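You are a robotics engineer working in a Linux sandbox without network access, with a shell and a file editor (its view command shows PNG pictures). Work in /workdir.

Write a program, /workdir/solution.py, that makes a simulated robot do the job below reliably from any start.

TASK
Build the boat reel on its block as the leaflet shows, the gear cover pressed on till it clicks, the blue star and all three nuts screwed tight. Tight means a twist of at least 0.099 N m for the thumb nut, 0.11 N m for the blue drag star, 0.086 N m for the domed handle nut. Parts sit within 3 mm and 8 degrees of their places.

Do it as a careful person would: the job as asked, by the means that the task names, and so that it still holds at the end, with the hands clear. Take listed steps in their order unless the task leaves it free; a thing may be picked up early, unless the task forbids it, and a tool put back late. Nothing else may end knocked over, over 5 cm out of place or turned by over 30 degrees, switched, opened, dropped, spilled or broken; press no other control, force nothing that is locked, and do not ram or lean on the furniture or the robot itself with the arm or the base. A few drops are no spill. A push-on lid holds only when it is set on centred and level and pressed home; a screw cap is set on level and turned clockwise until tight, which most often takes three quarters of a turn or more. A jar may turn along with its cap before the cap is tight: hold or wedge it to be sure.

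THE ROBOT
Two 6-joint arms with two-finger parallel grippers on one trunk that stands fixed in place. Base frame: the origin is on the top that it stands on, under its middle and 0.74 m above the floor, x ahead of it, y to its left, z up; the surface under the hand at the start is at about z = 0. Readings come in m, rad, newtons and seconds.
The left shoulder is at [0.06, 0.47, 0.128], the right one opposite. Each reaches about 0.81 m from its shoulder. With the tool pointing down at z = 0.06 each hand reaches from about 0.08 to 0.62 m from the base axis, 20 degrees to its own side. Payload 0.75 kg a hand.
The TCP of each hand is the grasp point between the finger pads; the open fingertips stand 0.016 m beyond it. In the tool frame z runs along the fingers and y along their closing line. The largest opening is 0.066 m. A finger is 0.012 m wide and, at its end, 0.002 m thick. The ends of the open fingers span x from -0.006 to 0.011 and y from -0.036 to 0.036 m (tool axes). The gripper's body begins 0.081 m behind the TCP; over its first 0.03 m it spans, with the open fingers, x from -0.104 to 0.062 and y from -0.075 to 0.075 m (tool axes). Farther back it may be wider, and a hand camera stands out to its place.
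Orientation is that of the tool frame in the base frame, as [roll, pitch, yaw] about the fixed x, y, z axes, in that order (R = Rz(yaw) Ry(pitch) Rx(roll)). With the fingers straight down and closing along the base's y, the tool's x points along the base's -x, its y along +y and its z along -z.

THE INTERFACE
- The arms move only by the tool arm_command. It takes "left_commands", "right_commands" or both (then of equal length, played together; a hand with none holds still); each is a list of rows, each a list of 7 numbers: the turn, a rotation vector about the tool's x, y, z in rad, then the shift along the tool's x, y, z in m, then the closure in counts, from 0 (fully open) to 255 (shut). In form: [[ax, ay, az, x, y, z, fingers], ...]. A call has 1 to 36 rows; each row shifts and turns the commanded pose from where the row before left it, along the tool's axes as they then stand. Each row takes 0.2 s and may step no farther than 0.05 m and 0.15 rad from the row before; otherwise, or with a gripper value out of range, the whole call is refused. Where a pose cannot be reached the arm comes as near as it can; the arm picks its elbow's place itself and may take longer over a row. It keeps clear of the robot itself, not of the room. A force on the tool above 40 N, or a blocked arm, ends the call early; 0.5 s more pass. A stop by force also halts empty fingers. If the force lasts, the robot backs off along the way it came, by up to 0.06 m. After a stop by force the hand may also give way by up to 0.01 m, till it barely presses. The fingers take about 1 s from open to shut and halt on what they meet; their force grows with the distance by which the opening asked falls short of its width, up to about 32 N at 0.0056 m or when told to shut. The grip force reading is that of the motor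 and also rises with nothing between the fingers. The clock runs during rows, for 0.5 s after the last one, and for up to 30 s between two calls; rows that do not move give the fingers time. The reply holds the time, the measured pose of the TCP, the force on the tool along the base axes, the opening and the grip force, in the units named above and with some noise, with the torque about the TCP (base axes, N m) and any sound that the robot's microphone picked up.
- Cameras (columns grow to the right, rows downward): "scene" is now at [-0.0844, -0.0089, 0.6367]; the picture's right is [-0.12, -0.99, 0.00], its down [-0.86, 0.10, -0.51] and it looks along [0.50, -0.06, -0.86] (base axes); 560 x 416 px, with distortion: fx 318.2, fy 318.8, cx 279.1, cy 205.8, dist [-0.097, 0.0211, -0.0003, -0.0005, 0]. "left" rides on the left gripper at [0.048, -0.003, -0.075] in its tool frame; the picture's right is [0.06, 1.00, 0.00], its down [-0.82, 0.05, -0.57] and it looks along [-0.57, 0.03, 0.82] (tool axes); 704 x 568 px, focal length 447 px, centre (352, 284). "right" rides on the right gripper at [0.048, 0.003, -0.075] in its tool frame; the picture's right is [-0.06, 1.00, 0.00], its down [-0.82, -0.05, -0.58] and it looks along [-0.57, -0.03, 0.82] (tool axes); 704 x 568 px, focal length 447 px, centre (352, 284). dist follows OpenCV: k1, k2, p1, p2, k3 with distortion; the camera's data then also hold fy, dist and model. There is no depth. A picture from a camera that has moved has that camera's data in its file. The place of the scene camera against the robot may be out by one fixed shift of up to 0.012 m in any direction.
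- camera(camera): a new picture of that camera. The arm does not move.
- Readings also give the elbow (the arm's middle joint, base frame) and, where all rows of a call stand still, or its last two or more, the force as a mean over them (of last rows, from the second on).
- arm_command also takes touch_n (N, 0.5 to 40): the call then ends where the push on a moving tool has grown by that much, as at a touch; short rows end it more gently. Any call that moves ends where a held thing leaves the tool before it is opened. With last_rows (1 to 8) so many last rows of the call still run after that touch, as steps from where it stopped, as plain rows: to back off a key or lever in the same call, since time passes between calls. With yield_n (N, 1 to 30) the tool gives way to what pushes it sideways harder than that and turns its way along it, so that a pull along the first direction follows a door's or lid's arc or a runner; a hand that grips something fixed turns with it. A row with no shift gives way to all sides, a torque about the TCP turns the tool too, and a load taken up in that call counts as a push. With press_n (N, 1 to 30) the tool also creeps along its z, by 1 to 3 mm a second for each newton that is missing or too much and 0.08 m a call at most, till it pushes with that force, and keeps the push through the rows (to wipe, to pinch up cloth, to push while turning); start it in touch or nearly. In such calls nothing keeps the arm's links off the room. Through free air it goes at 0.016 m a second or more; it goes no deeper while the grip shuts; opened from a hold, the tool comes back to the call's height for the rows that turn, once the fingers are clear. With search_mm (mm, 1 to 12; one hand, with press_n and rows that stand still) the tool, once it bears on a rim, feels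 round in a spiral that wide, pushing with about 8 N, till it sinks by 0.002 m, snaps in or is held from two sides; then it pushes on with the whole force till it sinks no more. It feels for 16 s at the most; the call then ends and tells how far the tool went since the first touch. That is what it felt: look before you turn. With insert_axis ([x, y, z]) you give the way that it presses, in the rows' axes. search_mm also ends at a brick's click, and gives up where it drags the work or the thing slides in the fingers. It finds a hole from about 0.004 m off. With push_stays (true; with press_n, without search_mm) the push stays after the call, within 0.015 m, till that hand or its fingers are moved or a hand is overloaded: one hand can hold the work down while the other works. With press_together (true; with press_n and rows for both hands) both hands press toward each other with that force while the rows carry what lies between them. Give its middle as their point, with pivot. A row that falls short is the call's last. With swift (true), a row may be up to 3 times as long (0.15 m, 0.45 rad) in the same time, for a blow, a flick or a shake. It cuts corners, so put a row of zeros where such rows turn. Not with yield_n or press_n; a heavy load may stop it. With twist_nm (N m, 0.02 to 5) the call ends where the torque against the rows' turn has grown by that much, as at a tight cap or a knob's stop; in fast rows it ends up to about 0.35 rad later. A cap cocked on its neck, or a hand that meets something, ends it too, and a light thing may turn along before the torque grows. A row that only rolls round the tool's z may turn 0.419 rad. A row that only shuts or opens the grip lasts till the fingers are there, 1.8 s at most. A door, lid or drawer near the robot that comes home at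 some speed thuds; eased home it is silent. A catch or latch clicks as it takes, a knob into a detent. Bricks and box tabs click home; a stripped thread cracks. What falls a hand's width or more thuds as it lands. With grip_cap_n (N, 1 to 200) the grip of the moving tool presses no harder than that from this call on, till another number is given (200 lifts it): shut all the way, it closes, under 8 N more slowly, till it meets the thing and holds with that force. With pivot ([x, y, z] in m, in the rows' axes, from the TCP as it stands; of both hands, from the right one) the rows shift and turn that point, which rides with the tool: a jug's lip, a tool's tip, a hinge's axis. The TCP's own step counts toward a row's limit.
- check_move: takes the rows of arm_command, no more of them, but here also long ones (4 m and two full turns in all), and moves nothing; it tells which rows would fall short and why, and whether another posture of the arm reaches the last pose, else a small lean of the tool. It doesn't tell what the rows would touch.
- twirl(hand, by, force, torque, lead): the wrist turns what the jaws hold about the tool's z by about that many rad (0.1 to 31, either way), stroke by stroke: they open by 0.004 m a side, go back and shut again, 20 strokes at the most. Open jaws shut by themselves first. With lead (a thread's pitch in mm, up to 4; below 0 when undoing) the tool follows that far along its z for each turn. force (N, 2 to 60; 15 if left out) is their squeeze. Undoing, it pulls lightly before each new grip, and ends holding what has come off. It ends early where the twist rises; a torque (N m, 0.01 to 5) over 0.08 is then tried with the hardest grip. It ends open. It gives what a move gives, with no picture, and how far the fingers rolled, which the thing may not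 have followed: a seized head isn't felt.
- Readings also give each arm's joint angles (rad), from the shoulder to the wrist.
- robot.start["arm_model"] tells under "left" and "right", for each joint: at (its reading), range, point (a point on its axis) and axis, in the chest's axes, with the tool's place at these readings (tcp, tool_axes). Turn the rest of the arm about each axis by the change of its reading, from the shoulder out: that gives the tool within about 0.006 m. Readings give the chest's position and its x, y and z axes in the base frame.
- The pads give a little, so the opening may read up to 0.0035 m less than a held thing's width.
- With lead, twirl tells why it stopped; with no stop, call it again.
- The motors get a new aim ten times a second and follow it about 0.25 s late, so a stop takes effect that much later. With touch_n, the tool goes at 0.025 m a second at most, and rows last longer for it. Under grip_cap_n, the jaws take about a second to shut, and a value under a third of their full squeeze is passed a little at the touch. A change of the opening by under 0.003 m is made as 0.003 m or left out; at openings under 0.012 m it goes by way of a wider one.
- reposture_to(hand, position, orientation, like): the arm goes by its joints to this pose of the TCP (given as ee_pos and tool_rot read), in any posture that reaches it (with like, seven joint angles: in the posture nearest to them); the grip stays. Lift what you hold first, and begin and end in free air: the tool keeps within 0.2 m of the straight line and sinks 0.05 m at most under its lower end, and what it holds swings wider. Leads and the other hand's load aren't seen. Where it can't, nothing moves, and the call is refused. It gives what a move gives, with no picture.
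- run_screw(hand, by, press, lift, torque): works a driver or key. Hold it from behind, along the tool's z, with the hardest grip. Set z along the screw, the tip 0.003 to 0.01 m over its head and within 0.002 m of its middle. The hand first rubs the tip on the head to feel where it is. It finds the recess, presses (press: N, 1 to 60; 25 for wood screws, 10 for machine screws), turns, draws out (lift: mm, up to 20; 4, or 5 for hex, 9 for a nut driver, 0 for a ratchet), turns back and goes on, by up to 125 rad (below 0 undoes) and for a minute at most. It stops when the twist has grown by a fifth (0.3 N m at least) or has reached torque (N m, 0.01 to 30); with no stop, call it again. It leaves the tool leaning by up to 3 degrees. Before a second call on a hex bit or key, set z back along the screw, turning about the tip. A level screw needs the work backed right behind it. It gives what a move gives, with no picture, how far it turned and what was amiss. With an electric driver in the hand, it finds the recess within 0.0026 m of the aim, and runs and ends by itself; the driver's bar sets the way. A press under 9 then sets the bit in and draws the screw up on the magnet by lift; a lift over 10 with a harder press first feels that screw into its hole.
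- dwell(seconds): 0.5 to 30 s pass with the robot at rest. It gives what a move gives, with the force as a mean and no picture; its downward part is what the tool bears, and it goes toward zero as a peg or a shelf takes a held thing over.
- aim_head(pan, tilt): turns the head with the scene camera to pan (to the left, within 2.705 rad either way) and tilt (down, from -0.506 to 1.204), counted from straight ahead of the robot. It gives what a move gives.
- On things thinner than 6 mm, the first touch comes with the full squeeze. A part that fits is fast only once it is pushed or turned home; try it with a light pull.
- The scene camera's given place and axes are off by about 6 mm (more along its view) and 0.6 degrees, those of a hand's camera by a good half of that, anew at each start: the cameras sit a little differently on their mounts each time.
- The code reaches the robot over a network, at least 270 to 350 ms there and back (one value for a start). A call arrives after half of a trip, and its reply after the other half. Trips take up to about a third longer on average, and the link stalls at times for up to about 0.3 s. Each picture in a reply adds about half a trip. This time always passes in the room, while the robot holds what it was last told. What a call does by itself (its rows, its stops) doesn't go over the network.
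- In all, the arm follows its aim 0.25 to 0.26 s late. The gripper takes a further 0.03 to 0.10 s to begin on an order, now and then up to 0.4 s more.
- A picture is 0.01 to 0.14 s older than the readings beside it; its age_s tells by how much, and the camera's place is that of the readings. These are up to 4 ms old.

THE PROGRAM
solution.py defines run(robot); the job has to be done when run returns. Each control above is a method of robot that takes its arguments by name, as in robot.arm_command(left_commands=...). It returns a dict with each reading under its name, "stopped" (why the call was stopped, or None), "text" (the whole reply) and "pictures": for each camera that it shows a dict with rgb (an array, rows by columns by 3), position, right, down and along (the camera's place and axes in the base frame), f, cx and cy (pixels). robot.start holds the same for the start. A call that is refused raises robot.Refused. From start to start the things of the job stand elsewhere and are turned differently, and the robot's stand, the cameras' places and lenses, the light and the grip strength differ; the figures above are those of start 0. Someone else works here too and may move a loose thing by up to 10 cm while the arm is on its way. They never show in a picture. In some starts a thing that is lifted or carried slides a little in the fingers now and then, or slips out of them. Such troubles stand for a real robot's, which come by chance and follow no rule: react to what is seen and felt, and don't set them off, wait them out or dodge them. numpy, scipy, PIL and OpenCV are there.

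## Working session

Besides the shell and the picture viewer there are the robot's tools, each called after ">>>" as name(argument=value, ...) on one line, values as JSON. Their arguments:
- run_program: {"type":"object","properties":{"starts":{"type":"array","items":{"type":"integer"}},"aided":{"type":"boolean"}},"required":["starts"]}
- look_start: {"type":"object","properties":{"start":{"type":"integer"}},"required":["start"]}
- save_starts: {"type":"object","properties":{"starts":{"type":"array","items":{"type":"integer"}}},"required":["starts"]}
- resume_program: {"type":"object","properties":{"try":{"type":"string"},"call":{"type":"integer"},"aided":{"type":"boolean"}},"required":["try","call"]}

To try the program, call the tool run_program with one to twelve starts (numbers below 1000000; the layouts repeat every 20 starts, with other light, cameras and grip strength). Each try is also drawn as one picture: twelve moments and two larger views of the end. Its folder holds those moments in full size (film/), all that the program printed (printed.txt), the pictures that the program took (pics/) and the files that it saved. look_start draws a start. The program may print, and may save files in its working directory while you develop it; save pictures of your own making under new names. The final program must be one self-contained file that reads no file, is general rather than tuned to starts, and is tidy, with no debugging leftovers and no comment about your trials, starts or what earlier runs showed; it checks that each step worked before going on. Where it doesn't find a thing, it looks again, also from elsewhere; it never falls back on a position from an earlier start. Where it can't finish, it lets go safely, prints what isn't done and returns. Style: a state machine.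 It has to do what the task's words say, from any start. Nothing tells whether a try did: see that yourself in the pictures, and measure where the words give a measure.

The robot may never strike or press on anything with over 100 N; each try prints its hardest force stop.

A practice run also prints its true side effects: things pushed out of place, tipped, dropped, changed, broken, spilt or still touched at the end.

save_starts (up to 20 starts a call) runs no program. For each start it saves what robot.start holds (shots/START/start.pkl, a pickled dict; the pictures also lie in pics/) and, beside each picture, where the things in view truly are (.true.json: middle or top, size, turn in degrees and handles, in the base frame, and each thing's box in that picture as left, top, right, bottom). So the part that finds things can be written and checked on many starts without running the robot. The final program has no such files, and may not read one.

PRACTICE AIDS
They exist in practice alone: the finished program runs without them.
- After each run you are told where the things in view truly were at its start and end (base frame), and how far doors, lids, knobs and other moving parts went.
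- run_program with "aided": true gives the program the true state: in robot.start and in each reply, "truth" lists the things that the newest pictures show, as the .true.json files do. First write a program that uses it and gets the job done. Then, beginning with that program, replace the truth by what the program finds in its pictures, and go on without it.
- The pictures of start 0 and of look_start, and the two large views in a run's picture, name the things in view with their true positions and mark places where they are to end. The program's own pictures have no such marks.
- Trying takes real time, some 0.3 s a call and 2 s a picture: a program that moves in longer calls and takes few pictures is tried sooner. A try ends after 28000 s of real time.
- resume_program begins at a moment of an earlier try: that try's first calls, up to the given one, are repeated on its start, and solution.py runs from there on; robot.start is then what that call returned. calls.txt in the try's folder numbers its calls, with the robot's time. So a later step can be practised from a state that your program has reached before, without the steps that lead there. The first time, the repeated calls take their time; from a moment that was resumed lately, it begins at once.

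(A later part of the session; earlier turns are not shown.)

```bash
cd /workdir; cat src/80_job.py; cat src/65_search.py
```

```text
# ---------------------------------------------------------------- the job, as a state machine

State = enum.Enum("State", "SET_UP SEARCH CHOOSE PICK CARRY SET_DOWN FIT PRESS SCREW CHECK RECOVER FINISH END")

PATIENCE = 10


class Job:
    """Each state is a method that gives the next state. Trouble in any of them leads to RECOVER."""

    def __init__(self, robot):
        self.robot, self.cell = robot, None
        self.todo, self.awkward = list(SEATS), None
        self.hand, self.plan, self.grasp = None, None, None
        self.views, self.hints, self.lost_at = [], [], None
        self.troubles, self.picks, self.carries, self.shun = 0, 0, 0, []

    def run(self):
        state = State.SET_UP
        while state is not State.END:
            try:
                state = getattr(self, state.name.lower())()
            except (Trouble, self.robot.Refused) as trouble:
                print(f"{state.name}: {trouble}")
                self.troubles += 1
                state = State.END if state is State.FINISH else State.RECOVER if self.troubles < PATIENCE else State.FINISH
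        left = [seat.kind for seat in self.todo]
        print("Not done: " + ", ".join(left) if left else "The reel is built.")

    def set_up(self):
        """Find the board, and learn the errors of both arms and their cameras."""
        cell = Cell(self.robot)
        cell.find_board()
        self.views = [view for arm in cell.arms for view in cell.calibrate(arm)]
        self.cell, self.hints = cell, [(kind, [kind.stand]) for kind in cell.missing if kind.stand]
        return State.SEARCH

    def search(self):
        """Look for the parts whose place is not known; a second time more thoroughly."""
        for thorough in (False, True):
            search = Search(self.cell, self.lost_at, thorough)
            for view in self.views:
                search.study(view)
            for kind, poses in self.hints:
                if kind in self.cell.missing:
                    search.expect(kind, poses)
            search.run()
            self.views = []
            if not self.cell.missing or (self.awkward is not None and self.loose(self.todo[0])):
                break
        self.hints, self.lost_at = [], None
        return State.CHOOSE

    def loose(self, seat):
        return [part for part in self.cell.parts if part.kind.name == seat.kind and not part.seat]

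    def choose(self):
        """Decide on the next part and how to take it."""
        cell, self.hand = self.cell, None
        if not self.todo:
            return State.FINISH
        seat, gone = self.todo[0], [part for part in cell.parts if part.doubts >= 2 and not part.seat]
        if gone:
            self.lost_at = gone[0].pose.p
            cell.lose(gone[0])
            return State.SEARCH
        if not self.loose(seat):
            raise Trouble(f"the {seat.kind} is not to be found")
        if self.awkward is None:
            self.awkward = [part for part in cell.parts if cell.hard_to_get_later(part)]
        while self.awkward:
            part = self.awkward.pop()
            if part in cell.parts and self.plan_for([part], cell.seat_for(part), straight=False):
                return State.PICK
        for part in self.loose(seat):
            state = self.go_on_from_pin(part, seat)
            if state:
                return state
        self.picks += 1
        if self.picks > 14 or not self.plan_for(self.loose(seat), seat):
            raise Trouble(f"there is no way to take the {seat.kind}")
        return State.PICK

    def plan_for(self, parts, seat, straight=True):
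        """Plan for the easiest of the parts. Tells whether there is a way."""
        cell, options = self.cell, []
        for part in parts:
            plan = Plan(cell.arms, cell.terrain(part), part.kind, seat, cell.place_of(seat), straight)
            grasp = plan.grasp(part.pose, self.shun)
            options += [(plan, grasp, part)] * bool(grasp)
        if options:
            self.plan, self.grasp, part = min(options, key=lambda option: option[0].cost)
            self.hand = Handling(cell, self.grasp[0], part)
        return bool(options)

    def go_on_from_pin(self, part, seat):
        """The state to go on with if the part is far enough down its pin already."""
        cell, fastened = self.cell, part.kind.torque or part.kind.name == "gear cover"
        if not cell.sits_on(part, seat, seat.leave + SEATED if fastened else SEATED):
            return None
        part.hand_to(cell.frame)
        if not fastened:
            return self.mounted(part)
        self.hand = Handling(cell, min(cell.arms, key=lambda arm: upright(arm, part.pose(part.kind.grip), TIP * UP)[0]), part)
        self.hand.seat = seat
        return State.SCREW if part.kind.torque else State.PRESS

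    def pick(self):
        self.carries = 0
        self.hand.pick(*self.grasp[1:])
        return State.CARRY

    def carry(self):
        """Bring the part over its pin, or over a place from where it can be taken better."""
        hand = self.hand
        self.carries += 1
        self.plan.straight &= self.carries < 4
        way = self.plan.destination(hand.arm, hand.part.place.value.inv())
        if not way or self.carries > 6:
            hand.put_back()
            raise Trouble(f"the {hand.kind.name} lay badly in the fingers")
        hand.seat, hand.target = way
        if not hand.carry(hand.seat.top + 2 * MM if hand.seat else 4 * MM):
            return State.CARRY
        return State.FIT if hand.seat else State.SET_DOWN

    def set_down(self):
        self.hand.set_down()
        return State.CHOOSE

    def fit(self):
        hand = self.hand
        hand.centre(hand.seat.top + 2 * MM)
        hand.slide_on()
        return State.SCREW if hand.kind.torque else State.PRESS if hand.kind.name == "gear cover" else State.CHECK

    def press(self):
        self.hand.snap_on()
        return State.CHECK

    def screw(self):
        self.hand.screw()
        return State.CHECK

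    def check(self):
        """Let go, and count the part as mounted once it is seen on its seat."""
        self.hand.leave_seated()
        return self.mounted(self.hand.part)

    def mounted(self, part):
        part.seat = self.todo.pop(0)
        self.troubles, self.picks, self.shun = 0, 0, []
        for arm in self.cell.arms:
            arm.clicked = False
        return State.CHOOSE

    def recover(self):
        """Go on with a part that is still in the hand; otherwise get clear and look for it anew."""
        cell, hand = self.cell, self.hand
        if not cell:
            return State.SET_UP
        if not hand:
            return State.SEARCH
        arm, part = hand.arm, hand.part
        if part.carrier is arm:
            arm.grip(0)
        if hand.held:
            hand.lift_off()
            if hand.firm:
                return State.CARRY
            hand.put_back()
        self.hand, self.lost_at = None, part.pose(part.kind.middle)
        if hand.origin and part.carrier is None and np.linalg.norm(arm.pose.p - hand.origin.p) < 0.01:
            self.shun.append((arm, hand.origin.R))
        self.hints = [(part.kind, poses) for poses in hand.hints() if np.linalg.norm((poses[0].p - part.pose.p)[:2]) < 0.04]
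        cell.lose(part)
        hand.withdraw()
        return State.SEARCH

    def finish(self):
        """Empty the hands and take them away."""
        hand = self.hand
        if hand and hand.held:
            hand.lift_off()
            hand.put_back()
        elif hand:
            hand.withdraw()
        if self.cell and self.cell.working:
            self.cell.travel(self.cell.working, self.cell.parking(self.cell.working))
        return State.END


def run(robot):
    Job(robot).run()
# ---------------------------------------------------------------- searching the table

FAR, NEAR = 0.27, 0.175


def clear_best(found):
    """The best of the sightings at one place, if it is good and no different one comes near it."""
    best = max(found, key=lambda sighting: sighting.evidence, default=None)
    if best and best.worth > LIKELY and all(other.evidence < 0.55 * best.evidence for other in found if best.differs(other)):
        return best
    return None


class Search:
    """Looks for the parts that are missing: where they are expected, then wherever something stands out."""

    def __init__(self, cell, near=None, thorough=False):
        self.cell, self.near, self.thorough, self.terrain = cell, near, thorough, cell.terrain()
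        self.views, self.seen, self.leads, self.places, self.examined = [], [], [], [], []
        x, y = np.meshgrid(np.arange(-0.32, 0.24, 0.01), np.arange(-0.46, 0.461, 0.01), indexing="ij")
        self.grid = np.stack([x, y, 0 * x], axis=-1)
        self.grid[..., 2] = np.minimum(self.terrain.height(self.grid), BOARD_TOP) + 8 * MM
        self.chances = self.chance(self.grid)

    def chance(self, points):
        """How likely a part is to lie at the points."""
        chance = np.exp(-np.linalg.norm(np.maximum(np.abs(points[..., :2]) - BOARD_HALF - 0.05, 0), axis=-1) / 0.04)
        if self.near is not None:
            chance += 20 * np.exp(-np.sum((points - self.near)[..., :2] ** 2, axis=-1) / (2 * 0.07 ** 2))
        return chance * (self.terrain.height(points) < 0.17) * (self.cell.base.inv()(points)[..., 0] > -0.04)

    def chosen(self):
        """The sightings that account best for the missing parts, one at each place."""
        options = [[max((s for s in found if s.kind is kind and s.worth > LIKELY), key=lambda s: s.evidence, default=None)
                    for kind in self.cell.missing] for found in self.places]
        values = np.array([[s.evidence if s else 0 for s in row] for row in options]).reshape(len(options), len(self.cell.missing))
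        values *= values > 0.5 * values.max(axis=1, keepdims=True, initial=0)
        return [options[i][j] for i, j in zip(*linear_sum_assignment(-values)) if values[i, j] > 0]

    def note(self, found, views):
        """Keep the sightings at one place, and see what stands out beside it."""
        if any(sighting.worth > LIKELY for sighting in found):
            self.places.append(found)
            self.terrain = self.cell.terrain(more=self.chosen())
            self.leads += [(bold, point, view) for view in views for bold, _, point in self.spots(view)[:12]]

    def study(self, view):
        """Note which places a picture shows, and what in it is worth a closer look."""
        shown = np.linalg.norm(self.grid - view.pose.p, axis=-1) < 0.35
        for shift in ((8, 0, 0), (-8, 0, 0), (0, 8, 0), (0, -8, 0)):
            shown &= view.shows(*view.project(self.grid + np.array(shift) * MM))
        self.seen.append((view.pose.p, shown))
        self.leads += [(bold, point, view) for bold, _, point in self.spots(view)[:12]]
        self.views = self.views[-11:] + [view]

    def unseen(self):
        """For each place of the grid, the chance that a part lies there and has not been in view."""
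        chances = self.chances.copy()
        for eye, shown in self.seen:
            chances[shown] *= np.where(self.terrain.covers(eye, self.grid[shown]), 1, 0.03)
        return chances

    def spots(self, view):
        """Boldness, pixel and place of what stands out. A thorough search looks on top of known things as well."""
        spots = spots_in(view, Terrain(self.cell.ground, []) if self.thorough else self.terrain)
        return [(bold, pixel, view.on_level(pixel, self.terrain.height(view.on_level(pixel, BOARD_TOP)) * 0.5 + BOARD_TOP))
                for bold, pixel in spots]

    def peek(self, point, distance, shun=()):
        view = self.cell.peek(point, distance, self.terrain, [view.pose.p for view in shun])
        if view:
            self.study(view)
        return view

    def expect(self, kind, poses):
        """See whether a part is at one of these poses, which lie close together."""
        point, known = poses[0](kind.middle), self.cell.bodies()
        around = point + kind.size / 2 * np.vstack([np.eye(3), -np.eye(3)])
        views = sorted((view for view in self.views if view.shows(*view.project(around)).all()),
                       key=lambda view: np.linalg.norm(view.pose.p - point))[:2]
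        for peeks in range(3):
            fits = [(Sighting(kind, pose, self.near is not None, views, known), pose) for pose in poses if len(views) == 2]
            found = [sighting for sighting, pose in fits if abs(sighting.pose.p[2] - pose.p[2]) < SEATED]
            if clear_best(found) or peeks == 2:
                return self.note(found, [])
            views = [view for view in [self.peek(point, NEAR, views[:1])] if view] + views[:1]

    def follow(self, point, source):
        """Look closely at a place, from several sides if need be."""
        views, found, known = [source], [], [*self.cell.bodies(), *self.chosen()]
        taken = [best.kind for best in map(clear_best, self.places) if best]
        kinds = [kind for kind in dict.fromkeys(self.cell.missing) if taken.count(kind) < self.cell.missing.count(kind)]
        aim, best = point, None
        for _ in range(3):
            view = self.peek(aim, NEAR, views)
            if not view:
                break
            views.insert(0, view)
            found = [Sighting(old.kind, old.pose, old.tipped, views[:3], known) for old in found if old.worth > FAINT]
            pixels = [pixel for _, pixel, place in self.spots(view) if np.linalg.norm((place - aim)[:2]) < 0.025]
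            for pixel in pixels[:3]:
                if not clear_best(found):
                    found += [sighting for kind in kinds for sighting in sightings(kind, pixel, views[:3], self.terrain, known)]
                best = max(found, key=lambda sighting: sighting.evidence, default=None)
                found = [sighting for sighting in found if np.linalg.norm(sighting.middle - best.middle) < best.kind.size]
            if not best or best.worth < FAINT or clear_best(found):
                break
            aim = best.middle
        self.examined.append((point, 4 * MM if clear_best(found) else 12 * MM))
        self.note(found, views)

    def next_lead(self, least):
        """The best lead of at least that boldness that nothing accounts for yet."""
        chosen, here = self.chosen(), self.cell.working.pose.p

        def is_open(point, view):
            beyond = point + 0.03 * unit(point - view.pose.p)
            return (self.chance(point) > 0.03 and all(np.linalg.norm((point - place)[:2]) > reach for place, reach in self.examined)
                    and not any(sighting.hides(view.pose.p, beyond[None], 3 * MM)[0] for sighting in chosen))

        self.leads = [lead for lead in self.leads if is_open(*lead[1:])]
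        return max((lead for lead in self.leads if lead[0] > least), default=None,
                   key=lambda lead: lead[0] - 0.5 * np.linalg.norm(lead[1] - here) + 0.02 * self.chance(lead[1]))

    def run(self):
        """Go on till all missing parts are found or nothing is left to look at, and take in what is found."""
        for _ in range(60):
            if len(self.chosen()) == len(self.cell.missing):
                break
            lead = self.next_lead(0.09)
            if not lead:
                unseen = self.unseen()
                around = cv2.GaussianBlur(unseen, (0, 0), 4, borderType=cv2.BORDER_CONSTANT)
                if around.max() > 0.04:
                    point = self.grid[np.unravel_index(np.argmax(around * unseen ** 0.1), around.shape)]
                    self.chances[np.linalg.norm(self.grid - point, axis=-1) < 0.025] *= 0.3
                    self.peek(point, FAR, self.views)
                    continue
                lead = self.next_lead(0.05)
            if not lead:
                break
            self.follow(*lead[1:])
        for sighting in self.chosen():
            self.cell.add(sighting)
```

```bash
cd /workdir; cat src/00_head.py src/10_geometry.py src/20_shapes.py src/30_vision.py
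```

```text
import copy
import enum
import itertools
import math
import re

import cv2
import numpy as np
from numpy.lib.stride_tricks import sliding_window_view
from scipy.ndimage import maximum_filter1d
from scipy.optimize import linear_sum_assignment
from scipy.spatial.transform import Rotation

MM = 1e-3
DEG = math.pi / 180
UP = np.array([0.0, 0.0, 1.0])
# ---------------------------------------------------------------- geometry

def rot(vector):
    """Rotation matrix of a rotation vector."""
    return cv2.Rodrigues(np.asarray(vector, float))[0]


def rotvec(matrix):
    return Rotation.from_matrix(matrix).as_rotvec()


def rot_x(angle):
    c, s = math.cos(angle), math.sin(angle)
    return np.array([[1, 0, 0], [0, c, -s], [0, s, c]])


def rot_y(angle):
    c, s = math.cos(angle), math.sin(angle)
    return np.array([[c, 0, s], [0, 1, 0], [-s, 0, c]])


def rot_z(angle):
    c, s = math.cos(angle), math.sin(angle)
    return np.array([[c, -s, 0], [s, c, 0], [0, 0, 1]])


def unit(vector):
    return vector / (np.linalg.norm(vector, axis=-1, keepdims=True) + 1e-12)


def wrap(angle, period=2 * math.pi):
    return (angle + period / 2) % period - period / 2


def turn_between(a, b):
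    """The smallest rotation that takes direction a to direction b."""
    axis = np.cross(a, b)
    return rot(unit(axis) * math.atan2(np.linalg.norm(axis), np.dot(a, b)))


class Pose:
    """A rigid placement: position p and rotation matrix R."""

    def __init__(self, p=(0, 0, 0), R=None):
        self.p = np.array(p, float)
        self.R = np.eye(3) if R is None else np.array(R, float)

    def __mul__(self, other):
        return Pose(self.p + self.R @ other.p, self.R @ other.R)

    def __call__(self, points):
        return np.asarray(points, float) @ self.R.T + self.p

    def inv(self):
        return Pose(-self.R.T @ self.p, self.R.T)

    def nudged(self, step):
        """Shifted by step[:3] and turned about its own origin by step[3:], in the outer axes."""
        return Pose(self.p + step[:3], rot(step[3:]) @ self.R)

    def shifted(self, shift):
        return Pose(self.p + shift, self.R)

    def minus(self, other):
        """The step with which other.nudged(step) is this pose."""
        return np.r_[self.p - other.p, rotvec(self.R @ other.R.T)]

    @property
    def yaw(self):
        return math.atan2(self.R[1, 0] - self.R[0, 1], self.R[0, 0] + self.R[1, 1])

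    @property
    def tilt(self):
        return math.acos(np.clip(self.R[2, 2], -1, 1))


def twists_about(point, axes):
    """The twists (shift at the origin, turn) of shifts along the axes and turns about them at point."""
    return np.block([[axes, np.cross(point, axes.T).T], [np.zeros((3, 3)), axes]])
# ---------------------------------------------------------------- shapes of the things

ANY, BLUE, RED, BRASS, DARK, LIGHT = range(6)


def arc(cx, cy, radius, start=0.0, end=360.0, count=12):
    angles = np.radians(np.linspace(start, end, count))
    return np.c_[cx + radius * np.cos(angles), cy + radius * np.sin(angles)]


def box(x0, x1, y0, y1):
    return np.array([[x0, y0], [x1, y0], [x1, y1], [x0, y1]], float)


class Shape:
    """Upright solids that hide things, and the edges to look for. Built in mm, kept in m.

    Each edge point has a tangent, a direction out of its face and a cue: the colour that is
    expected to fade in that direction.
    """

    def __init__(self):
        self.cylinders, self.prisms, self.flanks = [], [], []
        self.points, self.tangents, self.outward = (np.zeros((0, 3)) for _ in range(3))
        self.cues, self.weights = np.zeros(0, int), np.zeros(0)
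        self.skin, self.walls = np.zeros((0, 3)), np.zeros(0, bool)

    def _cover(self, corners, z0, z1):
        """Add points all over the surface of an upright solid."""
        low = np.floor(corners.min(axis=0)) - 1
        inside = np.zeros(np.ceil(corners.max(axis=0) - low).astype(int)[::-1] + 2, np.uint8)
        cv2.fillConvexPoly(inside, np.round(corners - low).astype(np.int32), 1)
        face, wall = (np.argwhere(mask)[:, ::-1] + low for mask in (inside, inside - cv2.erode(inside, None)))
        layers = [(face, z0), (face, z1)] + [(wall, z) for z in np.arange(z0 + 1.5, z1, 1.5)]
        self.skin = np.vstack([self.skin] + [np.c_[flat, np.full(len(flat), z)] * MM for flat, z in layers])
        self.walls = np.r_[self.walls, np.zeros(2 * len(face), bool), np.ones(len(wall) * (len(layers) - 2), bool)]

    def _add(self, points, tangents, outward, cue, weight):
        self.points = np.vstack([self.points, points * MM])
        self.tangents = np.vstack([self.tangents, tangents])
        self.outward = np.vstack([self.outward, outward])
        self.cues = np.r_[self.cues, np.full(len(points), cue)]
        self.weights = np.r_[self.weights, np.full(len(points), weight)]
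        return self

    def ring(self, cx, cy, radius, z, cue=ANY, count=24, hole=False, weight=1.0):
        angles = (np.arange(count) + 0.5) * 2 * math.pi / count
        out = np.c_[np.cos(angles), np.sin(angles), np.zeros(count)]
        return self._add(out * radius + [cx, cy, z], np.cross(UP, out), -out if hole else out, cue, weight)

    def outline(self, corners, z, cue=ANY, count=48, weight=1.0):
        """The edge of a counter-clockwise polygon at height z."""
        sides = np.roll(corners, -1, 0) - corners
        lengths = np.linalg.norm(sides, axis=1)
        ends = np.cumsum(lengths)
        along = (np.arange(count) + 0.5) * ends[-1] / count
        k = np.searchsorted(ends, along)
        tangents = np.c_[unit(sides[k]), np.zeros(count)]
        flat = corners[k] + tangents[:, :2] * (along - ends[k] + lengths[k])[:, None]
        return self._add(np.c_[flat, np.full(count, z)], tangents, np.cross(tangents, UP), cue, weight)

    def segment(self, start, end, outward, cue=ANY, count=8, weight=1.0):
        start, end = np.array(start, float), np.array(end, float)
        points = start + (np.arange(count) + 0.5)[:, None] / count * (end - start)
        return self._add(points, np.tile(unit(end - start), (count, 1)), np.tile(outward, (count, 1)), cue, weight)

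    def cylinder(self, cx, cy, radius, z0, z1, cue=ANY, flank=0, weight=1.0):
        """A solid cylinder, with so many edge points on each side of its silhouette."""
        self.cylinders.append(np.array([cx, cy, radius, z0, z1]) * MM)
        self._cover(arc(cx, cy, radius - 0.3, count=33), z0, z1)
        for z in z0 + (np.arange(flank) + 0.5) * (z1 - z0) / max(flank, 1):
            self.flanks.append([cx * MM, cy * MM, z * MM, radius * MM, cue, weight])
        return self

    def prism(self, corners, z0, z1):
        """A solid on a convex, counter-clockwise polygon."""
        self._cover(corners, z0, z1)
        return self.screen(corners, z0, z1)

    def screen(self, corners, z0, z1):
        """Like a prism, but only to hide things."""
        sides = np.roll(corners, -1, 0) - corners
        keep = np.linalg.norm(sides, axis=1) > 1e-6
        normals = np.cross(np.c_[unit(sides[keep]), np.zeros(keep.sum())], UP)
        offsets = np.sum(normals[:, :2] * corners[keep], axis=1)
        self.prisms.append((np.vstack([normals, UP, -UP]), np.r_[offsets, z1, -z0] * MM))
        return self

    def edges(self, eye):
        """Points, tangents, outward directions, cues and weights as seen from eye (own axes)."""
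        parts = [(self.points, self.tangents, self.outward, self.cues, self.weights)]
        if self.flanks:
            f = np.array(self.flanks)
            toward = (eye - f[:, :3]) * [1, 1, 0]
            cos = np.clip(f[:, 3] / (np.linalg.norm(toward, axis=1) + 1e-9), 0, 1)[:, None]
            toward = unit(toward)
            for side in (1, -1):
                out = toward * cos + side * np.cross(UP, toward) * np.sqrt(1 - cos ** 2)
                parts.append((f[:, :3] + out * f[:, 3:4], np.tile(UP, (len(f), 1)), out,
                              f[:, 4].astype(int), f[:, 5] * (cos[:, 0] < 0.7)))
        return [np.concatenate(column) for column in zip(*parts)]

    def hides(self, eye, points, grow=0.0):
        """Which of the points lie behind the solids, seen from eye (all in own axes)."""
        hidden = np.zeros(len(points), bool)
        rays = points - eye
        reach = 1 - (0.6 * MM + 3 * max(grow, 0)) / np.linalg.norm(rays, axis=1)
        grow -= 0.12 * MM
        rays = np.where(np.abs(rays) < 1e-9, 1e-9, rays)
        flat = rays[:, 0] ** 2 + rays[:, 1] ** 2
        for cx, cy, radius, z0, z1 in self.cylinders:
            ox, oy = eye[0] - cx, eye[1] - cy
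            half = (ox * rays[:, 0] + oy * rays[:, 1]) / flat
            root = half ** 2 - (ox * ox + oy * oy - (radius + grow) ** 2) / flat
            width = np.sqrt(np.maximum(root, 0))
            a, b = (z0 - grow - eye[2]) / rays[:, 2], (z1 + grow - eye[2]) / rays[:, 2]
            enter = np.maximum(np.maximum(-half - width, np.minimum(a, b)), 0)
            leave = np.minimum(np.minimum(-half + width, np.maximum(a, b)), reach)
            hidden |= (root > 0) & (enter < leave)
        for normals, offsets in self.prisms:
            speed = rays @ normals.T
            speed = np.where(np.abs(speed) < 1e-12, 1e-12, speed)
            at = (offsets + grow - normals @ eye) / speed
            enter = np.where(speed < 0, at, 0).max(axis=1)
            hidden |= np.maximum(enter, 0) < np.minimum(np.where(speed > 0, at, 1).min(axis=1), reach)
        return hidden
# ---------------------------------------------------------------- pictures and edge fitting

FINE_PIXELS = 0.8


def colour_cues(rgb):
    """How much of each cue's colour there is in the given pixels (last axis: r, g, b)."""
    r, g, b = rgb[..., 0], rgb[..., 1], rgb[..., 2]
    total = r + g + b + 24
    level = 0.25 * np.log(total)
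    return np.stack([np.zeros_like(r), 1.5 * (b - r) / total, (r - g) / total,
                     1.5 * (np.minimum(r, g) - b) / total, -level, level], axis=-1)


class View:
    """One picture, free of distortion, with the pose of its camera (x right, y down, z ahead)."""

    def __init__(self, picture):
        rgb = np.asarray(picture["rgb"], np.float32)
        self.f, self.centre = float(picture["f"]), np.array([picture["cx"], picture["cy"]], float) - 0.5
        if picture.get("dist") is not None:
            lens = np.array([[self.f, 0, self.centre[0]], [0, picture["fy"], self.centre[1]], [0, 0, 1]])
            plain = np.array([[self.f, 0, self.centre[0]], [0, self.f, self.centre[1]], [0, 0, 1]])
            rgb = cv2.undistort(rgb, lens, np.asarray(picture["dist"], float), None, plain)
        self.rgb = np.round(cv2.GaussianBlur(rgb, (0, 0), 0.6)).astype(np.uint8)
        self.height, self.width = rgb.shape[:2]
        axes = np.c_[picture["right"], picture["down"], picture["along"]]
        self.pose = Pose(picture["position"], Rotation.from_matrix(axes).as_matrix())
        self.free = np.ones(rgb.shape[:2], bool)

    def project(self, points, pose=None):
        """Pixels and depths of points."""
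        pose = pose or self.pose
        local = (points - pose.p) @ pose.R
        depth = local[..., 2]
        return local[..., :2] / np.maximum(depth, 1e-3)[..., None] * self.f + self.centre, depth

    def rays(self, pixels):
        flat = (np.asarray(pixels, float) - self.centre) / self.f
        return np.concatenate([flat, np.ones(flat.shape[:-1] + (1,))], axis=-1) @ self.pose.R.T

    def on_level(self, pixels, z):
        """The points at height z that the pixels show."""
        rays = self.rays(pixels)
        return self.pose.p + rays * ((z - self.pose.p[2]) / np.minimum(rays[..., 2], -1e-3))[..., None]

    def shows(self, pixels, depth, margin=3):
        """Which pixels lie in the picture and are not covered by the robot."""
        u, v = pixels[..., 0], pixels[..., 1]
        inside = (depth > 0.02) & (u >= margin) & (v >= margin) & (u < self.width - margin) & (v < self.height - margin)
        return inside & self.free[np.clip(v, 0, self.height - 1).astype(int), np.clip(u, 0, self.width - 1).astype(int)]

    def sample(self, pixels):
        """Colours at a 2-d array of pixels."""
        u, v = pixels[..., 0].astype(np.float32), pixels[..., 1].astype(np.float32)
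        return cv2.remap(self.rgb, u, v, cv2.INTER_LINEAR, borderMode=cv2.BORDER_REPLICATE).astype(np.float32)

    def slopes(self, pixels, ways):
        """The squared relative slope of the picture round each of the pixels, along the way given for it."""
        around = pixels[:, None] + np.array([[0, 0], [1, 0], [-1, 0], [0, 1], [0, -1]])
        ahead, behind = self.sample(around + ways[:, None]), self.sample(around - ways[:, None])
        return np.sum(((ahead - behind) / ((ahead + behind).mean(axis=2, keepdims=True) + 50)) ** 2, axis=2).mean(axis=1)


class Body:
    """A shape at a pose."""

    def __init__(self, shape, pose):
        self.shape, self.pose = shape, pose

    def hides(self, eye, points, grow=0.0):
        back = self.pose.inv()
        return self.shape.hides(back(eye), back(points), grow)


class Edges:
    """The visible edge points of a body in a view, and the picture's edges found near each of them."""

    def __init__(self, view, body, others=(), reach=6.0, grow=0.0):
        points, tangents, outward, cues, weights = body.shape.edges(body.pose.inv()(view.pose.p))
        world = body.pose(points)
        pixels, depth = view.project(world)
        self.index = np.flatnonzero(view.shows(pixels, depth) & (weights > 0))
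        for other in {id(b): b for b in (body, *others)}.values():
            if len(self.index):
                self.index = self.index[~other.hides(view.pose.p, world[self.index], 0 if other is body else grow)]
        k = self.index
        self.view, self.body, self.points, self.weights, self.cues = view, body, points[k], weights[k], cues[k]
        self.pixels = pixels[k]
        along = unit(view.project(body.pose(points[k] + 0.1 * MM * tangents[k]))[0] - self.pixels)
        self.normals = along[:, ::-1] * [1, -1]
        out = view.project(body.pose(points[k] + 0.1 * MM * outward[k]))[0] - self.pixels
        self.normals *= np.where(np.sum(self.normals * out, axis=1) < 0, -1, 1)[:, None]
        self.offsets, self.strengths = np.zeros((len(k), 4)), np.zeros((len(k), 4))
        if len(k) and reach:
            self._search(along, reach)

    def _search(self, along, reach):
        steps = np.arange(-round(reach) - 3, round(reach) + 3.01, 0.5)
        line = self.pixels[:, None] + steps[:, None] * self.normals[:, None]
        profile = sum(self.view.sample(line + side * along[:, None]) for side in (-1.2, 0, 1.2)) / 3
        slope = np.linalg.norm(profile[:, 2:] - profile[:, :-2], axis=2)[:, 4:-4]
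        before, after = profile[:, 2:-8], profile[:, 8:-2]
        contrast = slope / ((before + after).mean(axis=2) / 2 + 25)
        fade = np.take_along_axis(colour_cues(before) - colour_cues(after), self.cues[:, None, None], axis=2)[..., 0]
        strength = contrast ** 2 / (contrast ** 2 + 0.09 ** 2)
        strength *= np.where(self.cues[:, None] == ANY, 1, np.clip(fade / 0.05, 0, 1))
        left, middle, right = slope[:, :-2], slope[:, 1:-1], slope[:, 2:]
        fine = 0.25 * (left - right) / np.minimum(left - 2 * middle + right, -1e-6)
        strength = strength[:, 1:-1] * ((middle >= left) & (middle > right))
        strength *= np.sqrt(middle / (cv2.dilate(slope, np.ones((1, 13), np.uint8))[:, 1:-1] + 1e-6))
        best = np.argsort(-strength, axis=1)[:, :4]
        self.offsets = np.take_along_axis(steps[6:-6] + np.clip(fine, -0.5, 0.5), best, axis=1)
        self.strengths = np.take_along_axis(strength, best, axis=1)

    def match(self, camera, pose, spread, points=None):
        """Misfit in pixels, its weight, the points and the misfit's gradient in space."""
        world = pose(self.points if points is None else points)
        pixels, depth = self.view.project(world, camera)
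        misfit = np.sum((pixels - self.pixels) * self.normals, axis=1)[:, None] - self.offsets
        belief = self.strengths * np.exp(-0.5 * (misfit / spread) ** 2)
        total = belief.sum(axis=1)
        flat = (pixels - self.view.centre) / self.view.f
        gradient = np.c_[self.normals, -np.sum(self.normals * flat, axis=1)] * (self.view.f / depth)[:, None]
        return ((belief * misfit).sum(axis=1) / (total + 1e-9), self.weights * total / (total + 0.25),
                world, gradient @ camera.R.T)

    def normal_equations(self, camera, pose, spread):
        """Hessian and gradient of the misfit for a twist of the body, allowing for a model that is a little off."""
        misfit, weight, world, gradient = self.match(camera, pose, spread)
        rows = np.c_[gradient, np.cross(world, gradient), np.ones(len(world))]
        weight = weight / max(1.0, 0.5 * spread ** 2)
        hessian, pull = rows.T @ (rows * weight[:, None]), rows.T @ (weight * misfit)
        slack = np.zeros((7, 7))
        slack[:6, :6] = twists_about(world.mean(axis=0), np.eye(3)) * ([0.08 * MM] * 3 + [0.03 * DEG] * 3)
        slack[6, 6] = 0.3
        damp = np.linalg.inv(np.eye(7) + hessian @ slack @ slack.T)
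        return (damp @ hessian)[:6, :6], (damp @ pull)[:6]

    def lengths(self):
        """How much of the picture each point stands for: less where they crowd."""
        apart = np.sum((self.pixels[:, None] - self.pixels) ** 2, axis=2)
        return self.weights / np.exp(-apart / 12).sum(axis=1)

    def support(self, camera, pose):
        """The share of the visible edges that lie on an edge of the picture, and how much of them is visible."""
        if not len(self.points):
            return 0.0, 0.0
        lengths = self.lengths()
        return self.match(camera, pose, 1.0)[1] / self.weights @ lengths / lengths.sum() / 0.8, lengths.sum()


def boldness(view, points, outward, cues, weights, width):
    """For each of many placements (first axis): how well the colours change across the edges as expected."""
    (inner, depth), (outer, _) = view.project(points - width * outward), view.project(points + width * outward)
    seen = view.shows(inner, depth) & view.shows(outer, depth)
    inner, outer = view.sample(inner), view.sample(outer)
    change = np.linalg.norm(inner - outer, axis=-1) / ((inner + outer).mean(axis=-1) / 2 + 25)
    fade = (colour_cues(inner) - colour_cues(outer))[..., np.arange(len(cues)), cues]
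    score = np.where(cues == ANY, np.minimum(change / 0.5, 1), np.clip(fade / 0.12, -0.3, 1))
    return np.where(seen, score, 0.3) @ weights / weights.sum()
```

```bash
cd /workdir; cat src/35_parts.py src/40_belief.py src/52_kinds.py
```

```text
# ---------------------------------------------------------------- the board and the reel's parts

BOARD_TOP, BOARD_HALF = 14 * MM, np.array([150, 275]) * MM
LEAFLET_SLOPE = 1.95
SPINDLE = np.array([-60.0, 0.0, 0.0]) * MM

# The pegs and rails on the board that hold parts ready: middle, half sizes and top, in mm.
STANDS = ((0, 180, 24, 38, 21), (85, 85, 6, 6, 25), (85, 0, 6, 6, 25), (-100, -194, 6, 6, 28),
          (80, -119, 13, 4, 21), (80, -181, 13, 4, 21))


def rounded(x, y0, y1, r0, r1):
    """A box from -x to x and y0 to y1, with corners of radius r0 at y0 and r1 at y1."""
    return np.vstack([arc(x - r1, y1 - r1, r1, 0, 90, 7), arc(r1 - x, y1 - r1, r1, 90, 180, 7),
                      arc(r0 - x, y0 + r0, r0, 180, 270, 9), arc(x - r0, y0 + r0, r0, 270, 360, 9)])


def board_shape():
    return Shape().screen(box(-150, 150, -275, 275), 0, 13.5).outline(box(-147, 147, -272, 272), 14, BLUE, 200)


def leaflet_shape():
    shape, slope = Shape().segment([0, -210, 1], [0, 210, 1], [-1, 0, 0], LIGHT, 60), np.array([1, 0, LEAFLET_SLOPE])
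    for side in (1, -1):
        foot = np.array([0, side * 210, 1])
        shape.segment(foot, foot + 45 * slope, [0, side, 0], LIGHT, 20)
    return shape


def frame_shape():
    shape, block, base = Shape(), box(-51.8, 51.8, -77.1, 62.6), rounded(28.8, -34, 33.4, 16.1, 13.7)
    shape.prism(block, 14, 28.8).outline(block, 28.8, DARK, 120)
    shape.prism(base, 28.8, 41).outline(base, 41, RED, 64)
    shape.prism(box(-22, 22, 28.3, 31.8), 58, 72).prism(box(-31, 31, 37, 39), 56, 70)
    for side in (1, -1):
        clamp = box(*sorted([side * 28, side * 44]), -21, 21)
        shape.prism(clamp, 28.8, 38.7).outline(clamp, 38.7, LIGHT, 40)
        shape.ring(side * 37.2, 11, 3.3, 42.5, count=12).ring(side * 37.2, -11, 3.3, 42.5, count=12)
        for x, y, radius in ((21.9, 23.7, 4.56), (18.9, -26.2, 3.7)):
            shape.cylinder(side * x, y, radius, 41, 84.5, flank=8).ring(side * x, y, radius, 84.5, count=16)
        shape.cylinder(side * 21.9, 23.7, 2.9, 84.5, 102.3, flank=5).ring(side * 21.9, 23.7, 2.5, 102.3, count=12)
    return shape.cylinder(0, 0, 2, 41, 106.6, flank=10).ring(0, 0, 2, 106.6, count=12).ring(0, 0, 4.56, 43.6, count=16)


def plate_shape():
    edge = rounded(28.7, -53.9, 33.1, 25.8, 13.9)
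    shape = Shape().prism(edge, 0, 8).outline(edge, 8, RED, 80).ring(0, 0, 2.9, 8, RED, 12, hole=True)
    for side in (1, -1):
        shape.ring(side * 21.9, 23.7, 3.6, 8, RED, 12, hole=True)
    shape.cylinder(0, -24.5, 3.95, 8, 53.5, flank=10).ring(0, -24.5, 3.95, 53.5, count=12)
    return shape.cylinder(0, -24.5, 2.5, 53.5, 64, flank=3).ring(0, -24.5, 2.5, 63.5, count=12)


def spool_shape():
    shape = Shape().cylinder(0, 0, 24.7, 0, 2.5).cylinder(0, 0, 23.1, 2.5, 37, BRASS, 8).cylinder(0, 0, 24.7, 37, 39.5)
    shape.ring(0, 0, 24.8, 39.4, count=48).ring(0, 0, 2.9, 39.4, count=16, hole=True)
    return shape.ring(0, 0, 23.2, 3.2, BRASS, 40).ring(0, 0, 24.8, 0.8, count=40)


def thumb_nut_shape():
    shape = Shape().cylinder(0, 0, 7.8, 4, 15, flank=5).cylinder(0, 0, 5.7, 0, 4, flank=2)
    shape.ring(0, 0, 7.8, 15, count=32).ring(0, 0, 3, 15, count=20, hole=True)
    return shape.ring(0, 0, 7.8, 4, count=24).ring(0, 0, 3, 0, count=20, hole=True).ring(0, 0, 5.7, 0, count=20)


def pinion_shape():
    shape = Shape().cylinder(0, 0, 6.3, 0, 13, flank=4).ring(0, 0, 6.2, 13, count=24, weight=0.5)
    return shape.ring(0, 0, 2.66, 13.1, count=20, hole=True).ring(0, 0, 2.66, 0, count=20, hole=True).ring(0, 0, 6.2, 0, weight=0.3)


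def gear_shape():
    shape = Shape().cylinder(0, 0, 17.6, 0, 9).ring(0, 0, 17.8, 9, BRASS, 48, weight=0.3).ring(0, 0, 17.8, 0, BRASS, 48, weight=0.3)
    return shape.ring(0, 0, 4.25, 9, count=24, hole=True)


def black_disc_shape():
    return Shape().cylinder(0, 0, 15.1, 0.5, 3.5).ring(0, 0, 15.1, 3.5, DARK, 40).ring(0, 0, 15.1, 0.5, DARK, 40)


def steel_disc_shape():
    return Shape().cylinder(0, 0, 14.8, 0, 4).ring(0, 0, 14.8, 4, count=40).ring(0, 0, 4.25, 4, count=20, hole=True)


def egg(big, small, apart):
    angle = math.degrees(math.asin((big - small) / apart))
    return np.vstack([arc(0, apart, small, angle, 180 - angle, 13), arc(0, 0, big, 180 - angle, 360 + angle, 29)])


def cover_shape():
    edge = egg(23.5, 12.35, 24.7)
    shape = Shape().prism(edge, 0, 21.6).outline(edge, 21.6, count=64).outline(edge, 0.2, count=48)
    return shape.ring(0, 0, 10.4, 22.3, BRASS, 24).ring(0, 0, 7.76, 22.3, BRASS, 20, hole=True)


def sleeve_shape():
    shape = Shape().cylinder(0, 0, 6.8, 0, 16, BRASS, 5)
    for z in (0.1, 15.9):
        shape.ring(0, 0, 6.8, z, count=28).ring(0, 0, 4.25, z, count=20, hole=True)
    return shape


def star_shape():
    shape = Shape().ring(0, 0, 4.24, 8.9, BLUE, 16, hole=True)
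    for k in range(5):
        turn = rot_z((72 * k - 90) * DEG)
        lobe = np.array([[11.1, -5.86, 0], [24.5, -4.5, 0], [26, -2.2, 0], [26, 2.2, 0], [24.5, 4.5, 0], [11.1, 5.86, 0]]) @ turn.T
        shape.prism(np.vstack([[0, 0], lobe[:, :2]]), 0, 8.9)
        for z, cue in ((0.2, BLUE), (8.9, ANY)):
            for first, outward, count in ((0, -turn[:, 1], 5), (2, turn[:, 0], 3), (4, turn[:, 1], 5)):
                shape.segment(lobe[first] + z * UP, lobe[first + 1] + z * UP, outward, cue, count)
    return shape


def crank_shape():
    bar = np.array([[8.86, 0], [6.27, 42], [-6.27, 42], [-8.86, 0], [-6.27, -42], [6.27, -42]])
    shape = Shape().prism(bar, 0, 4).ring(0, 0, 2.75, 4, count=16, hole=True)
    for end in (1, -1):
        shape.cylinder(0, end * 41, 8.1, 14, 24, DARK, 3).cylinder(0, end * 41, 5, 4, 14).ring(0, end * 41, 7, 26.5, DARK, 16)
        for side in (1, -1):
            shape.segment([side * 8.86, 0, 4], [side * 6.8, end * 33.6, 4], [side, 0, 0], count=12)
    return shape


def domed_nut_shape():
    shape = Shape().cylinder(0, 0, 7.8, 0, 9.8, BRASS, 4).cylinder(0, 0, 5, 9.8, 12.8)
    return shape.ring(0, 0, 7.8, 9.8, BRASS, 32).ring(0, 0, 7.8, 0.2, count=24)
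# ---------------------------------------------------------------- what is known, and how well

def spread(shift, turn, height=None, spin=None):
    """The six sigmas of a pose, from mm and degrees."""
    return np.array([shift * MM, shift * MM, (shift if height is None else height) * MM,
                     turn * DEG, turn * DEG, (turn if spin is None else spin) * DEG])


class Unknown:
    """A vector or a pose whose error has a slot in the joint covariance."""

    def __init__(self, belief, value, sigma):
        self.value = value
        size = len(belief.cov)
        self.slot = slice(size, size + len(sigma))
        belief.cov = np.pad(belief.cov, (0, len(sigma)))
        belief.unknowns.append(self)
        belief.forget(self, sigma)

    def nudge(self, step):
        self.value = self.value.nudged(step) if isinstance(self.value, Pose) else self.value + step


class Belief:
    """A Kalman filter over the arms' errors, the cameras' mounts and the places of the parts."""

    def __init__(self):
        self.cov, self.unknowns = np.zeros((0, 0)), []

    def forget(self, unknown, sigma):
        self.cov[unknown.slot, :] = self.cov[:, unknown.slot] = 0
        self.loosen(unknown, sigma)

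    def loosen(self, unknown, sigma):
        self.cov[unknown.slot, unknown.slot] += np.diag(np.square(sigma))

    def redefine(self, unknown, rows):
        """From now on the unknown's error is rows @ (all errors so far)."""
        self.cov[unknown.slot, :] = rows @ self.cov
        self.cov[:, unknown.slot] = self.cov @ rows.T

    def nudge(self, step):
        for unknown in self.unknowns:
            unknown.nudge(step[unknown.slot])

    def observe(self, rows, misfit, sigma):
        """Take in that rows @ errors = misfit, give or take sigma."""
        gain = np.linalg.solve(rows @ self.cov @ rows.T + np.diag(np.square(sigma)), rows @ self.cov).T
        self.nudge(gain @ misfit)
        self.cov -= gain @ rows @ self.cov

    def snapshot(self):
        return self.cov.copy(), [unknown.value for unknown in self.unknowns]

    def restore(self, snapshot):
        self.cov = snapshot[0].copy()
        for unknown, value in zip(self.unknowns, snapshot[1]):
            unknown.value = value

    def absorb(self, view, camera, bodies, others=(), widest=8.0, first=0.0):
        """Fit the bodies' edges to a picture, from a first step on. Gives the share and number of edge points found of each."""
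        size = len(self.cov)
        total, cov = np.zeros(size) + first, self.cov
        self.nudge(total)
        motions = [body.twists() - camera.twists() for body in bodies]
        spreads = [self._pixel_spread(view, camera, body, motion) for body, motion in zip(bodies, motions)]
        spreads = np.minimum(spreads, widest)
        while True:
            view.pose = camera.pose
            found = [Edges(view, body, (*bodies, *others), 2 + 2.5 * spread) for body, spread in zip(bodies, spreads)]
            for _ in range(3):
                info, pull, eye = np.zeros((size, size)), np.zeros(size), camera.pose
                for edges, motion, spread in zip(found, motions, spreads):
                    if len(edges.points) > 3:
                        hessian, gradient = edges.normal_equations(eye, edges.body.pose, spread)
                        info += motion.T @ hessian @ motion
                        pull -= motion.T @ gradient
                cov = np.linalg.solve(np.eye(size) + self.cov @ info, self.cov)
                step = cov @ (pull + info @ total) - total
                self.nudge(step)
                total += step
            if spreads.max() <= FINE_PIXELS:
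                break
            spreads = np.maximum(spreads * 0.6, FINE_PIXELS)
        self.cov, view.pose = (cov + cov.T) / 2, camera.pose
        return [edges.support(view.pose, edges.body.pose) for edges in found]

    def _pixel_spread(self, view, camera, body, motion):
        """How far the body may lie from where it is expected in the picture."""
        point = body.pose(body.shape.points.mean(axis=0))
        shift = np.linalg.inv(twists_about(point, np.eye(3))) @ motion
        cov = shift @ self.cov @ shift.T
        ray = point - camera.pose.p
        lateral = np.trace(cov[:3, :3]) - unit(ray) @ cov[:3, :3] @ unit(ray)
        turn = np.trace(cov[3:, 3:]) * body.shape.points.var(axis=0).sum() / 3
        return max(1.3, math.sqrt(max(lateral + turn, 0)) * view.f / np.linalg.norm(ray))

    def lock_on(self, view, camera, bodies, others=()):
        """Search widely for where the bodies, which stand together, appear in the picture, and fit them there."""
        rng, motion = np.random.default_rng(0), bodies[0].twists() - camera.twists()
        probes = []
        for body in bodies:
            points, _, outward, cues, weights = body.shape.edges(body.pose.inv()(camera.pose.p))
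            probes.append((body.pose(points[cues != ANY]), outward[cues != ANY] @ body.pose.R.T,
                           cues[cues != ANY], weights[cues != ANY]))
        points, outward, cues, weights = (np.concatenate(column) for column in zip(*probes))
        view.pose, prior = camera.pose, motion @ self.cov @ motion.T + 1e-12 * np.eye(6)
        pixel = np.linalg.norm(points.mean(axis=0) - view.pose.p) / view.f
        mean, cov = np.zeros(6), 1.5 * prior
        for width, count in ((15, 1500), (12, 500), (9, 400), (7, 300), (5.5, 300), (4, 300), (3, 300)):
            twists = rng.multivariate_normal(mean, cov, count)
            turns = Rotation.from_rotvec(twists[:, 3:]).as_matrix().transpose(0, 2, 1)
            scores = boldness(view, points @ turns + twists[:, None, :3], outward @ turns, cues, weights, width * pixel)
            scores -= 0.002 * np.sum(twists @ np.linalg.inv(prior) * twists, axis=1)
            best = twists[np.argsort(-scores)[:25]]
            mean, cov = best.mean(axis=0), 1.3 * np.cov(best.T) + 0.1 * cov
        first = self.cov @ motion.T @ np.linalg.solve(prior, mean)
        return self.absorb(view, camera, bodies, others, widest=5, first=first)
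# ---------------------------------------------------------------- how each kind of part is held, and where it goes

LEANS = (0, -10, 10, -20, 20, -30, 30, -40, 40, 50)
SMALL_LEANS = (-3, 3, -5, 5, -7, 7, -8.5, 8.5)
TIPPING_LEANS = (-43, 47, -50, 90, -90, 130, 137, 140, -130, -133, -140, 180)
ROUND = 24


def rim_points(x0, x1, y0, y1, z, spacing):
    """Points round a level rectangle, in m; all is given in mm."""
    xs, ys = (np.linspace(a, b, math.ceil((b - a) / spacing) + 1) for a, b in ((x0, x1), (y0, y1)))
    return np.array([(x, y, z) for x in xs for y in ys if x in (xs[0], xs[-1]) or y in (ys[0], ys[-1])]) * MM


def finger_points(width, gap):
    """The room that the fingers need to close from gap to width, in the tool frame."""
    one = np.vstack([rim_points(-2.6 - 0.358 * back, 7.6 + 0.2 * back, width * 500, gap * 500 + 2 + 0.447 * back,
                                16 - back, 5 + back / 5) for back in (0, 3, 7, 12, 18, 25, 33, 43, 55, 70)])
    return np.vstack([one, one * [1, -1, 1]])


HAND_POINTS = np.vstack(
    [rim_points(-28, 28, -75, 75, z, 15) for z in (-70, -95)] + [rim_points(-9, 9, -60, 60, -70, 15)]
    + [rim_points(-104, -28, -22, 22, z, 15) for z in (-85, -112, -140)]
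    + [rim_points(36, 62, -20, 20, z, 14) for z in (-66, -100)]
    + [rim_points(-35, 35, -35, 35, z, 24) for z in (-130, -165, -200, -235)])


class Hold(Pose):
    """The tool's pose in a part's axes, with the width between the fingers and a cost for being insecure."""

    def __init__(self, point, R, pad, width, cost):
        super().__init__((np.array(point) - R @ pad) * MM, R)
        self.width, self.cost = width, cost


class Kind:
    """A kind of part. Lengths are given in mm.

    The fingers close across width at the point grip, along the part's y turned by each of sides, with
    their tips depth beyond it, or least at need. twins is the number of turns about z that leave the
    part the same. stand is the place (x, y, z) on the board that is made to hold it.
    """

    def __init__(self, name, shape, colour, width, grip, depth, least, twins=ROUND, sides=(0,), two_ended=False,
                 torque=0.0, stand=None):
        self.name, self.shape, self.colour, self.width, self.twins = name, shape, colour, width * MM, twins
        self.stand = stand and Pose(np.array(stand) * MM)
        self.grip, self.depth, self.least, self.sides = np.array(grip) * MM, depth, least, sides
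        self.two_ended, self.torque = two_ended, torque
        self.height, self.radius = shape.skin[:, 2].max(), np.linalg.norm(shape.skin[:, :2], axis=1).max()
        self.middle = (shape.skin.min(axis=0) + shape.skin.max(axis=0)) / 2
        self.size = np.linalg.norm(shape.skin - self.middle, axis=1).max()
        self.rolls = twins == ROUND and self.height > 1.3 * self.radius
        self.fingers = finger_points(self.width, min(max(self.width, self.height * self.rolls) + 6 * MM, OPEN))
        leans = LEANS + SMALL_LEANS * bool(torque) + TIPPING_LEANS * bool(self.rolls)
        self.holds = [self._hold(side, lean, short, higher=(self.middle - self.grip)[2] / MM * (abs(lean) > 60))
                      for side in sides for lean in leans for short in (0, 2)]

    def _hold(self, side, lean, short, aside=0.0, higher=0.0, spin=0.0):
        R = rot_z((side + spin) * DEG) @ DOWN @ rot_y(lean * DEG)
        middle = 0.5 if self.torque and abs(lean) < 15 else 2.5
        cost = 0.4 * short + 0.15 * aside ** 2 + 0.1 * higher ** 2 + abs(wrap(side, 90)) / 20
        return Hold(self.grip / MM + higher * UP, R, [middle + aside, 0, 16 - self.depth + short], self.width, cost)

    def odd_holds(self, count=500):
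        """Less usual holds, for a part in a tight spot: off the middle, shallow, or by its ends."""
        rng, holds = np.random.default_rng(0), []
        for k in range(count):
            lean = rng.uniform(-180, 180) if self.rolls and k % 2 else rng.uniform(-45, 52)
            lying = 50 < abs(lean) < 130
            holds.append(self._hold(rng.choice(self.sides), lean, rng.uniform(0, self.depth - self.least), rng.uniform(-3, 3),
                                    rng.uniform(-3, 3) * lying, rng.uniform(-7.5, 7.5) * (self.twins == ROUND)))
            if self.rolls and k % 5 == 0:
                side, aside = rng.choice([1, -1]), rng.uniform(-3, 3)
                R = rot_z(rng.uniform(-0.8, 0.8)) @ np.array([[0, 0, 1], [side, 0, 0], [0, side, 0]])
                holds.append(Hold(self.height * 500 * UP, R, [2.5 + aside, 0, rng.uniform(11, 14)], self.height, 1 + 0.15 * aside ** 2))
        return holds

    def ways(self):
        """The ways in which the part rests on a level top: for each, its orientations all round."""
        ways = [[np.eye(3)] if self.twins == ROUND else [rot_z(yaw * DEG) for yaw in range(0, 360 // self.twins, 15)]]
        if self.rolls:
            ways.append([rot_z(yaw * DEG) @ rot_y(math.pi / 2) for yaw in range(0, 180 if self.two_ended else 360, 15)])
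        return ways + [[rot_y(math.pi)]] * (self.name == "thumb nut")

    def likenesses(self, pose):
        """The poses in which the part is the same as in this one. A round one gets its y level."""
        if self.twins == ROUND and pose.tilt > 2 * DEG:
            pose = pose * Pose(R=rot_z(math.atan2(pose.R[2, 1], pose.R[2, 0])))
        ends = [Pose()] + [Pose([0, 0, self.height], rot_y(math.pi))] * self.two_ended
        return [pose * end * Pose(R=rot_z(2 * math.pi * k / self.twins)) for end in ends for k in range(self.twins)]


def make_kinds():
    return {kind.name: kind for kind in (
        Kind("spool", spool_shape(), ANY, 49.4, (0, 0, 32), 10, 5, two_ended=True),
        Kind("side plate", plate_shape(), RED, 57.4, (0, -9, 4), 6, 2, twins=1, sides=(90, -90), stand=(0, 189.6, 21)),
        Kind("thumb nut", thumb_nut_shape(), LIGHT, 15.8, (0, 0, 9.5), 5, 0, torque=0.099),
        Kind("main gear", gear_shape(), BRASS, 35.8, (0, 0, 6), 3.5, 0.5, two_ended=True, stand=(90, 170, 14)),
        Kind("pinion", pinion_shape(), LIGHT, 12.8, (0, 0, 8), 4.5, 0, two_ended=True),
        Kind("black disc", black_disc_shape(), DARK, 30, (0, 0, 2), 3.5, 0.5, two_ended=True, stand=(85, 85, 21)),
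        Kind("steel disc", steel_disc_shape(), LIGHT, 30, (0, 0, 2), 3.5, 0.5, two_ended=True, stand=(85, 0, 21)),
        Kind("gear cover", cover_shape(), DARK, 47, (0, 1, 16), 8, -1, twins=1, sides=(90, -90, 75, 105, -75, -105)),
        Kind("sleeve", sleeve_shape(), BRASS, 13.8, (0, 0, 10.5), 4.5, 0, two_ended=True),
        Kind("drag star", star_shape(), BLUE, 42.2, (0, -4.9, 4.5), 5.5, 2, twins=5, sides=(0, 180), torque=0.11,
             stand=(-100, -194, 21)),
        Kind("crank", crank_shape(), ANY, 17.6, (0, 0, 2), 3.5, 0.5, twins=2, sides=(90,), stand=(80, -149.5, 21)),
        Kind("domed nut", domed_nut_shape(), BRASS, 15.8, (0, 0, 6), 3.5, 0.5, torque=0.086))}


class Seat:
    """Where a part goes: on a pin of the host, at (x, y, z) in the host's axes. Lengths are given in mm.

    rims are the heights of the ends and shoulders that it has to pass, and leave is how far over the
    seat it is let go or its thread starts.
    """

    def __init__(self, kind, host, x, y, z, rims, leave):
        self.kind, self.host, self.point = kind, host, np.array([x, y, z]) * MM
        self.rims, self.leave = [(rim - z) * MM for rim in rims], leave * MM
        self.top = self.rims[0]


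SEATED = 2.6 * MM

# In the leaflet's order.
SEATS = (
    Seat("spool", "frame", 0, 0, 43.6, [106.4], 2),
    Seat("side plate", "frame", 0, 0, 84.5, [106.4, 102.3], 1.5),
    Seat("thumb nut", "frame", 21.9, 23.7, 92.5, [102.3], 6),
    Seat("thumb nut", "frame", -21.9, 23.7, 92.5, [102.3], 6),
    Seat("main gear", "side plate", 0, -24.5, 8, [64, 53.5], 2),
    Seat("pinion", "frame", 0, 0, 92.5, [106.4], 3),
    Seat("black disc", "side plate", 0, -24.5, 17, [64, 53.5], 5),
    Seat("steel disc", "side plate", 0, -24.5, 21, [64, 53.5], 3),
    Seat("gear cover", "side plate", 0, -24.5, 8, [64], 2),
    Seat("sleeve", "side plate", 0, -24.5, 25, [64, 53.5], 4),
    Seat("drag star", "side plate", 0, -24.5, 41, [64, 53.5], 7),
    Seat("crank", "side plate", 0, -24.5, 53.5, [64], 2),
    Seat("domed nut", "side plate", 0, -24.5, 56.8, [64], 5))
```

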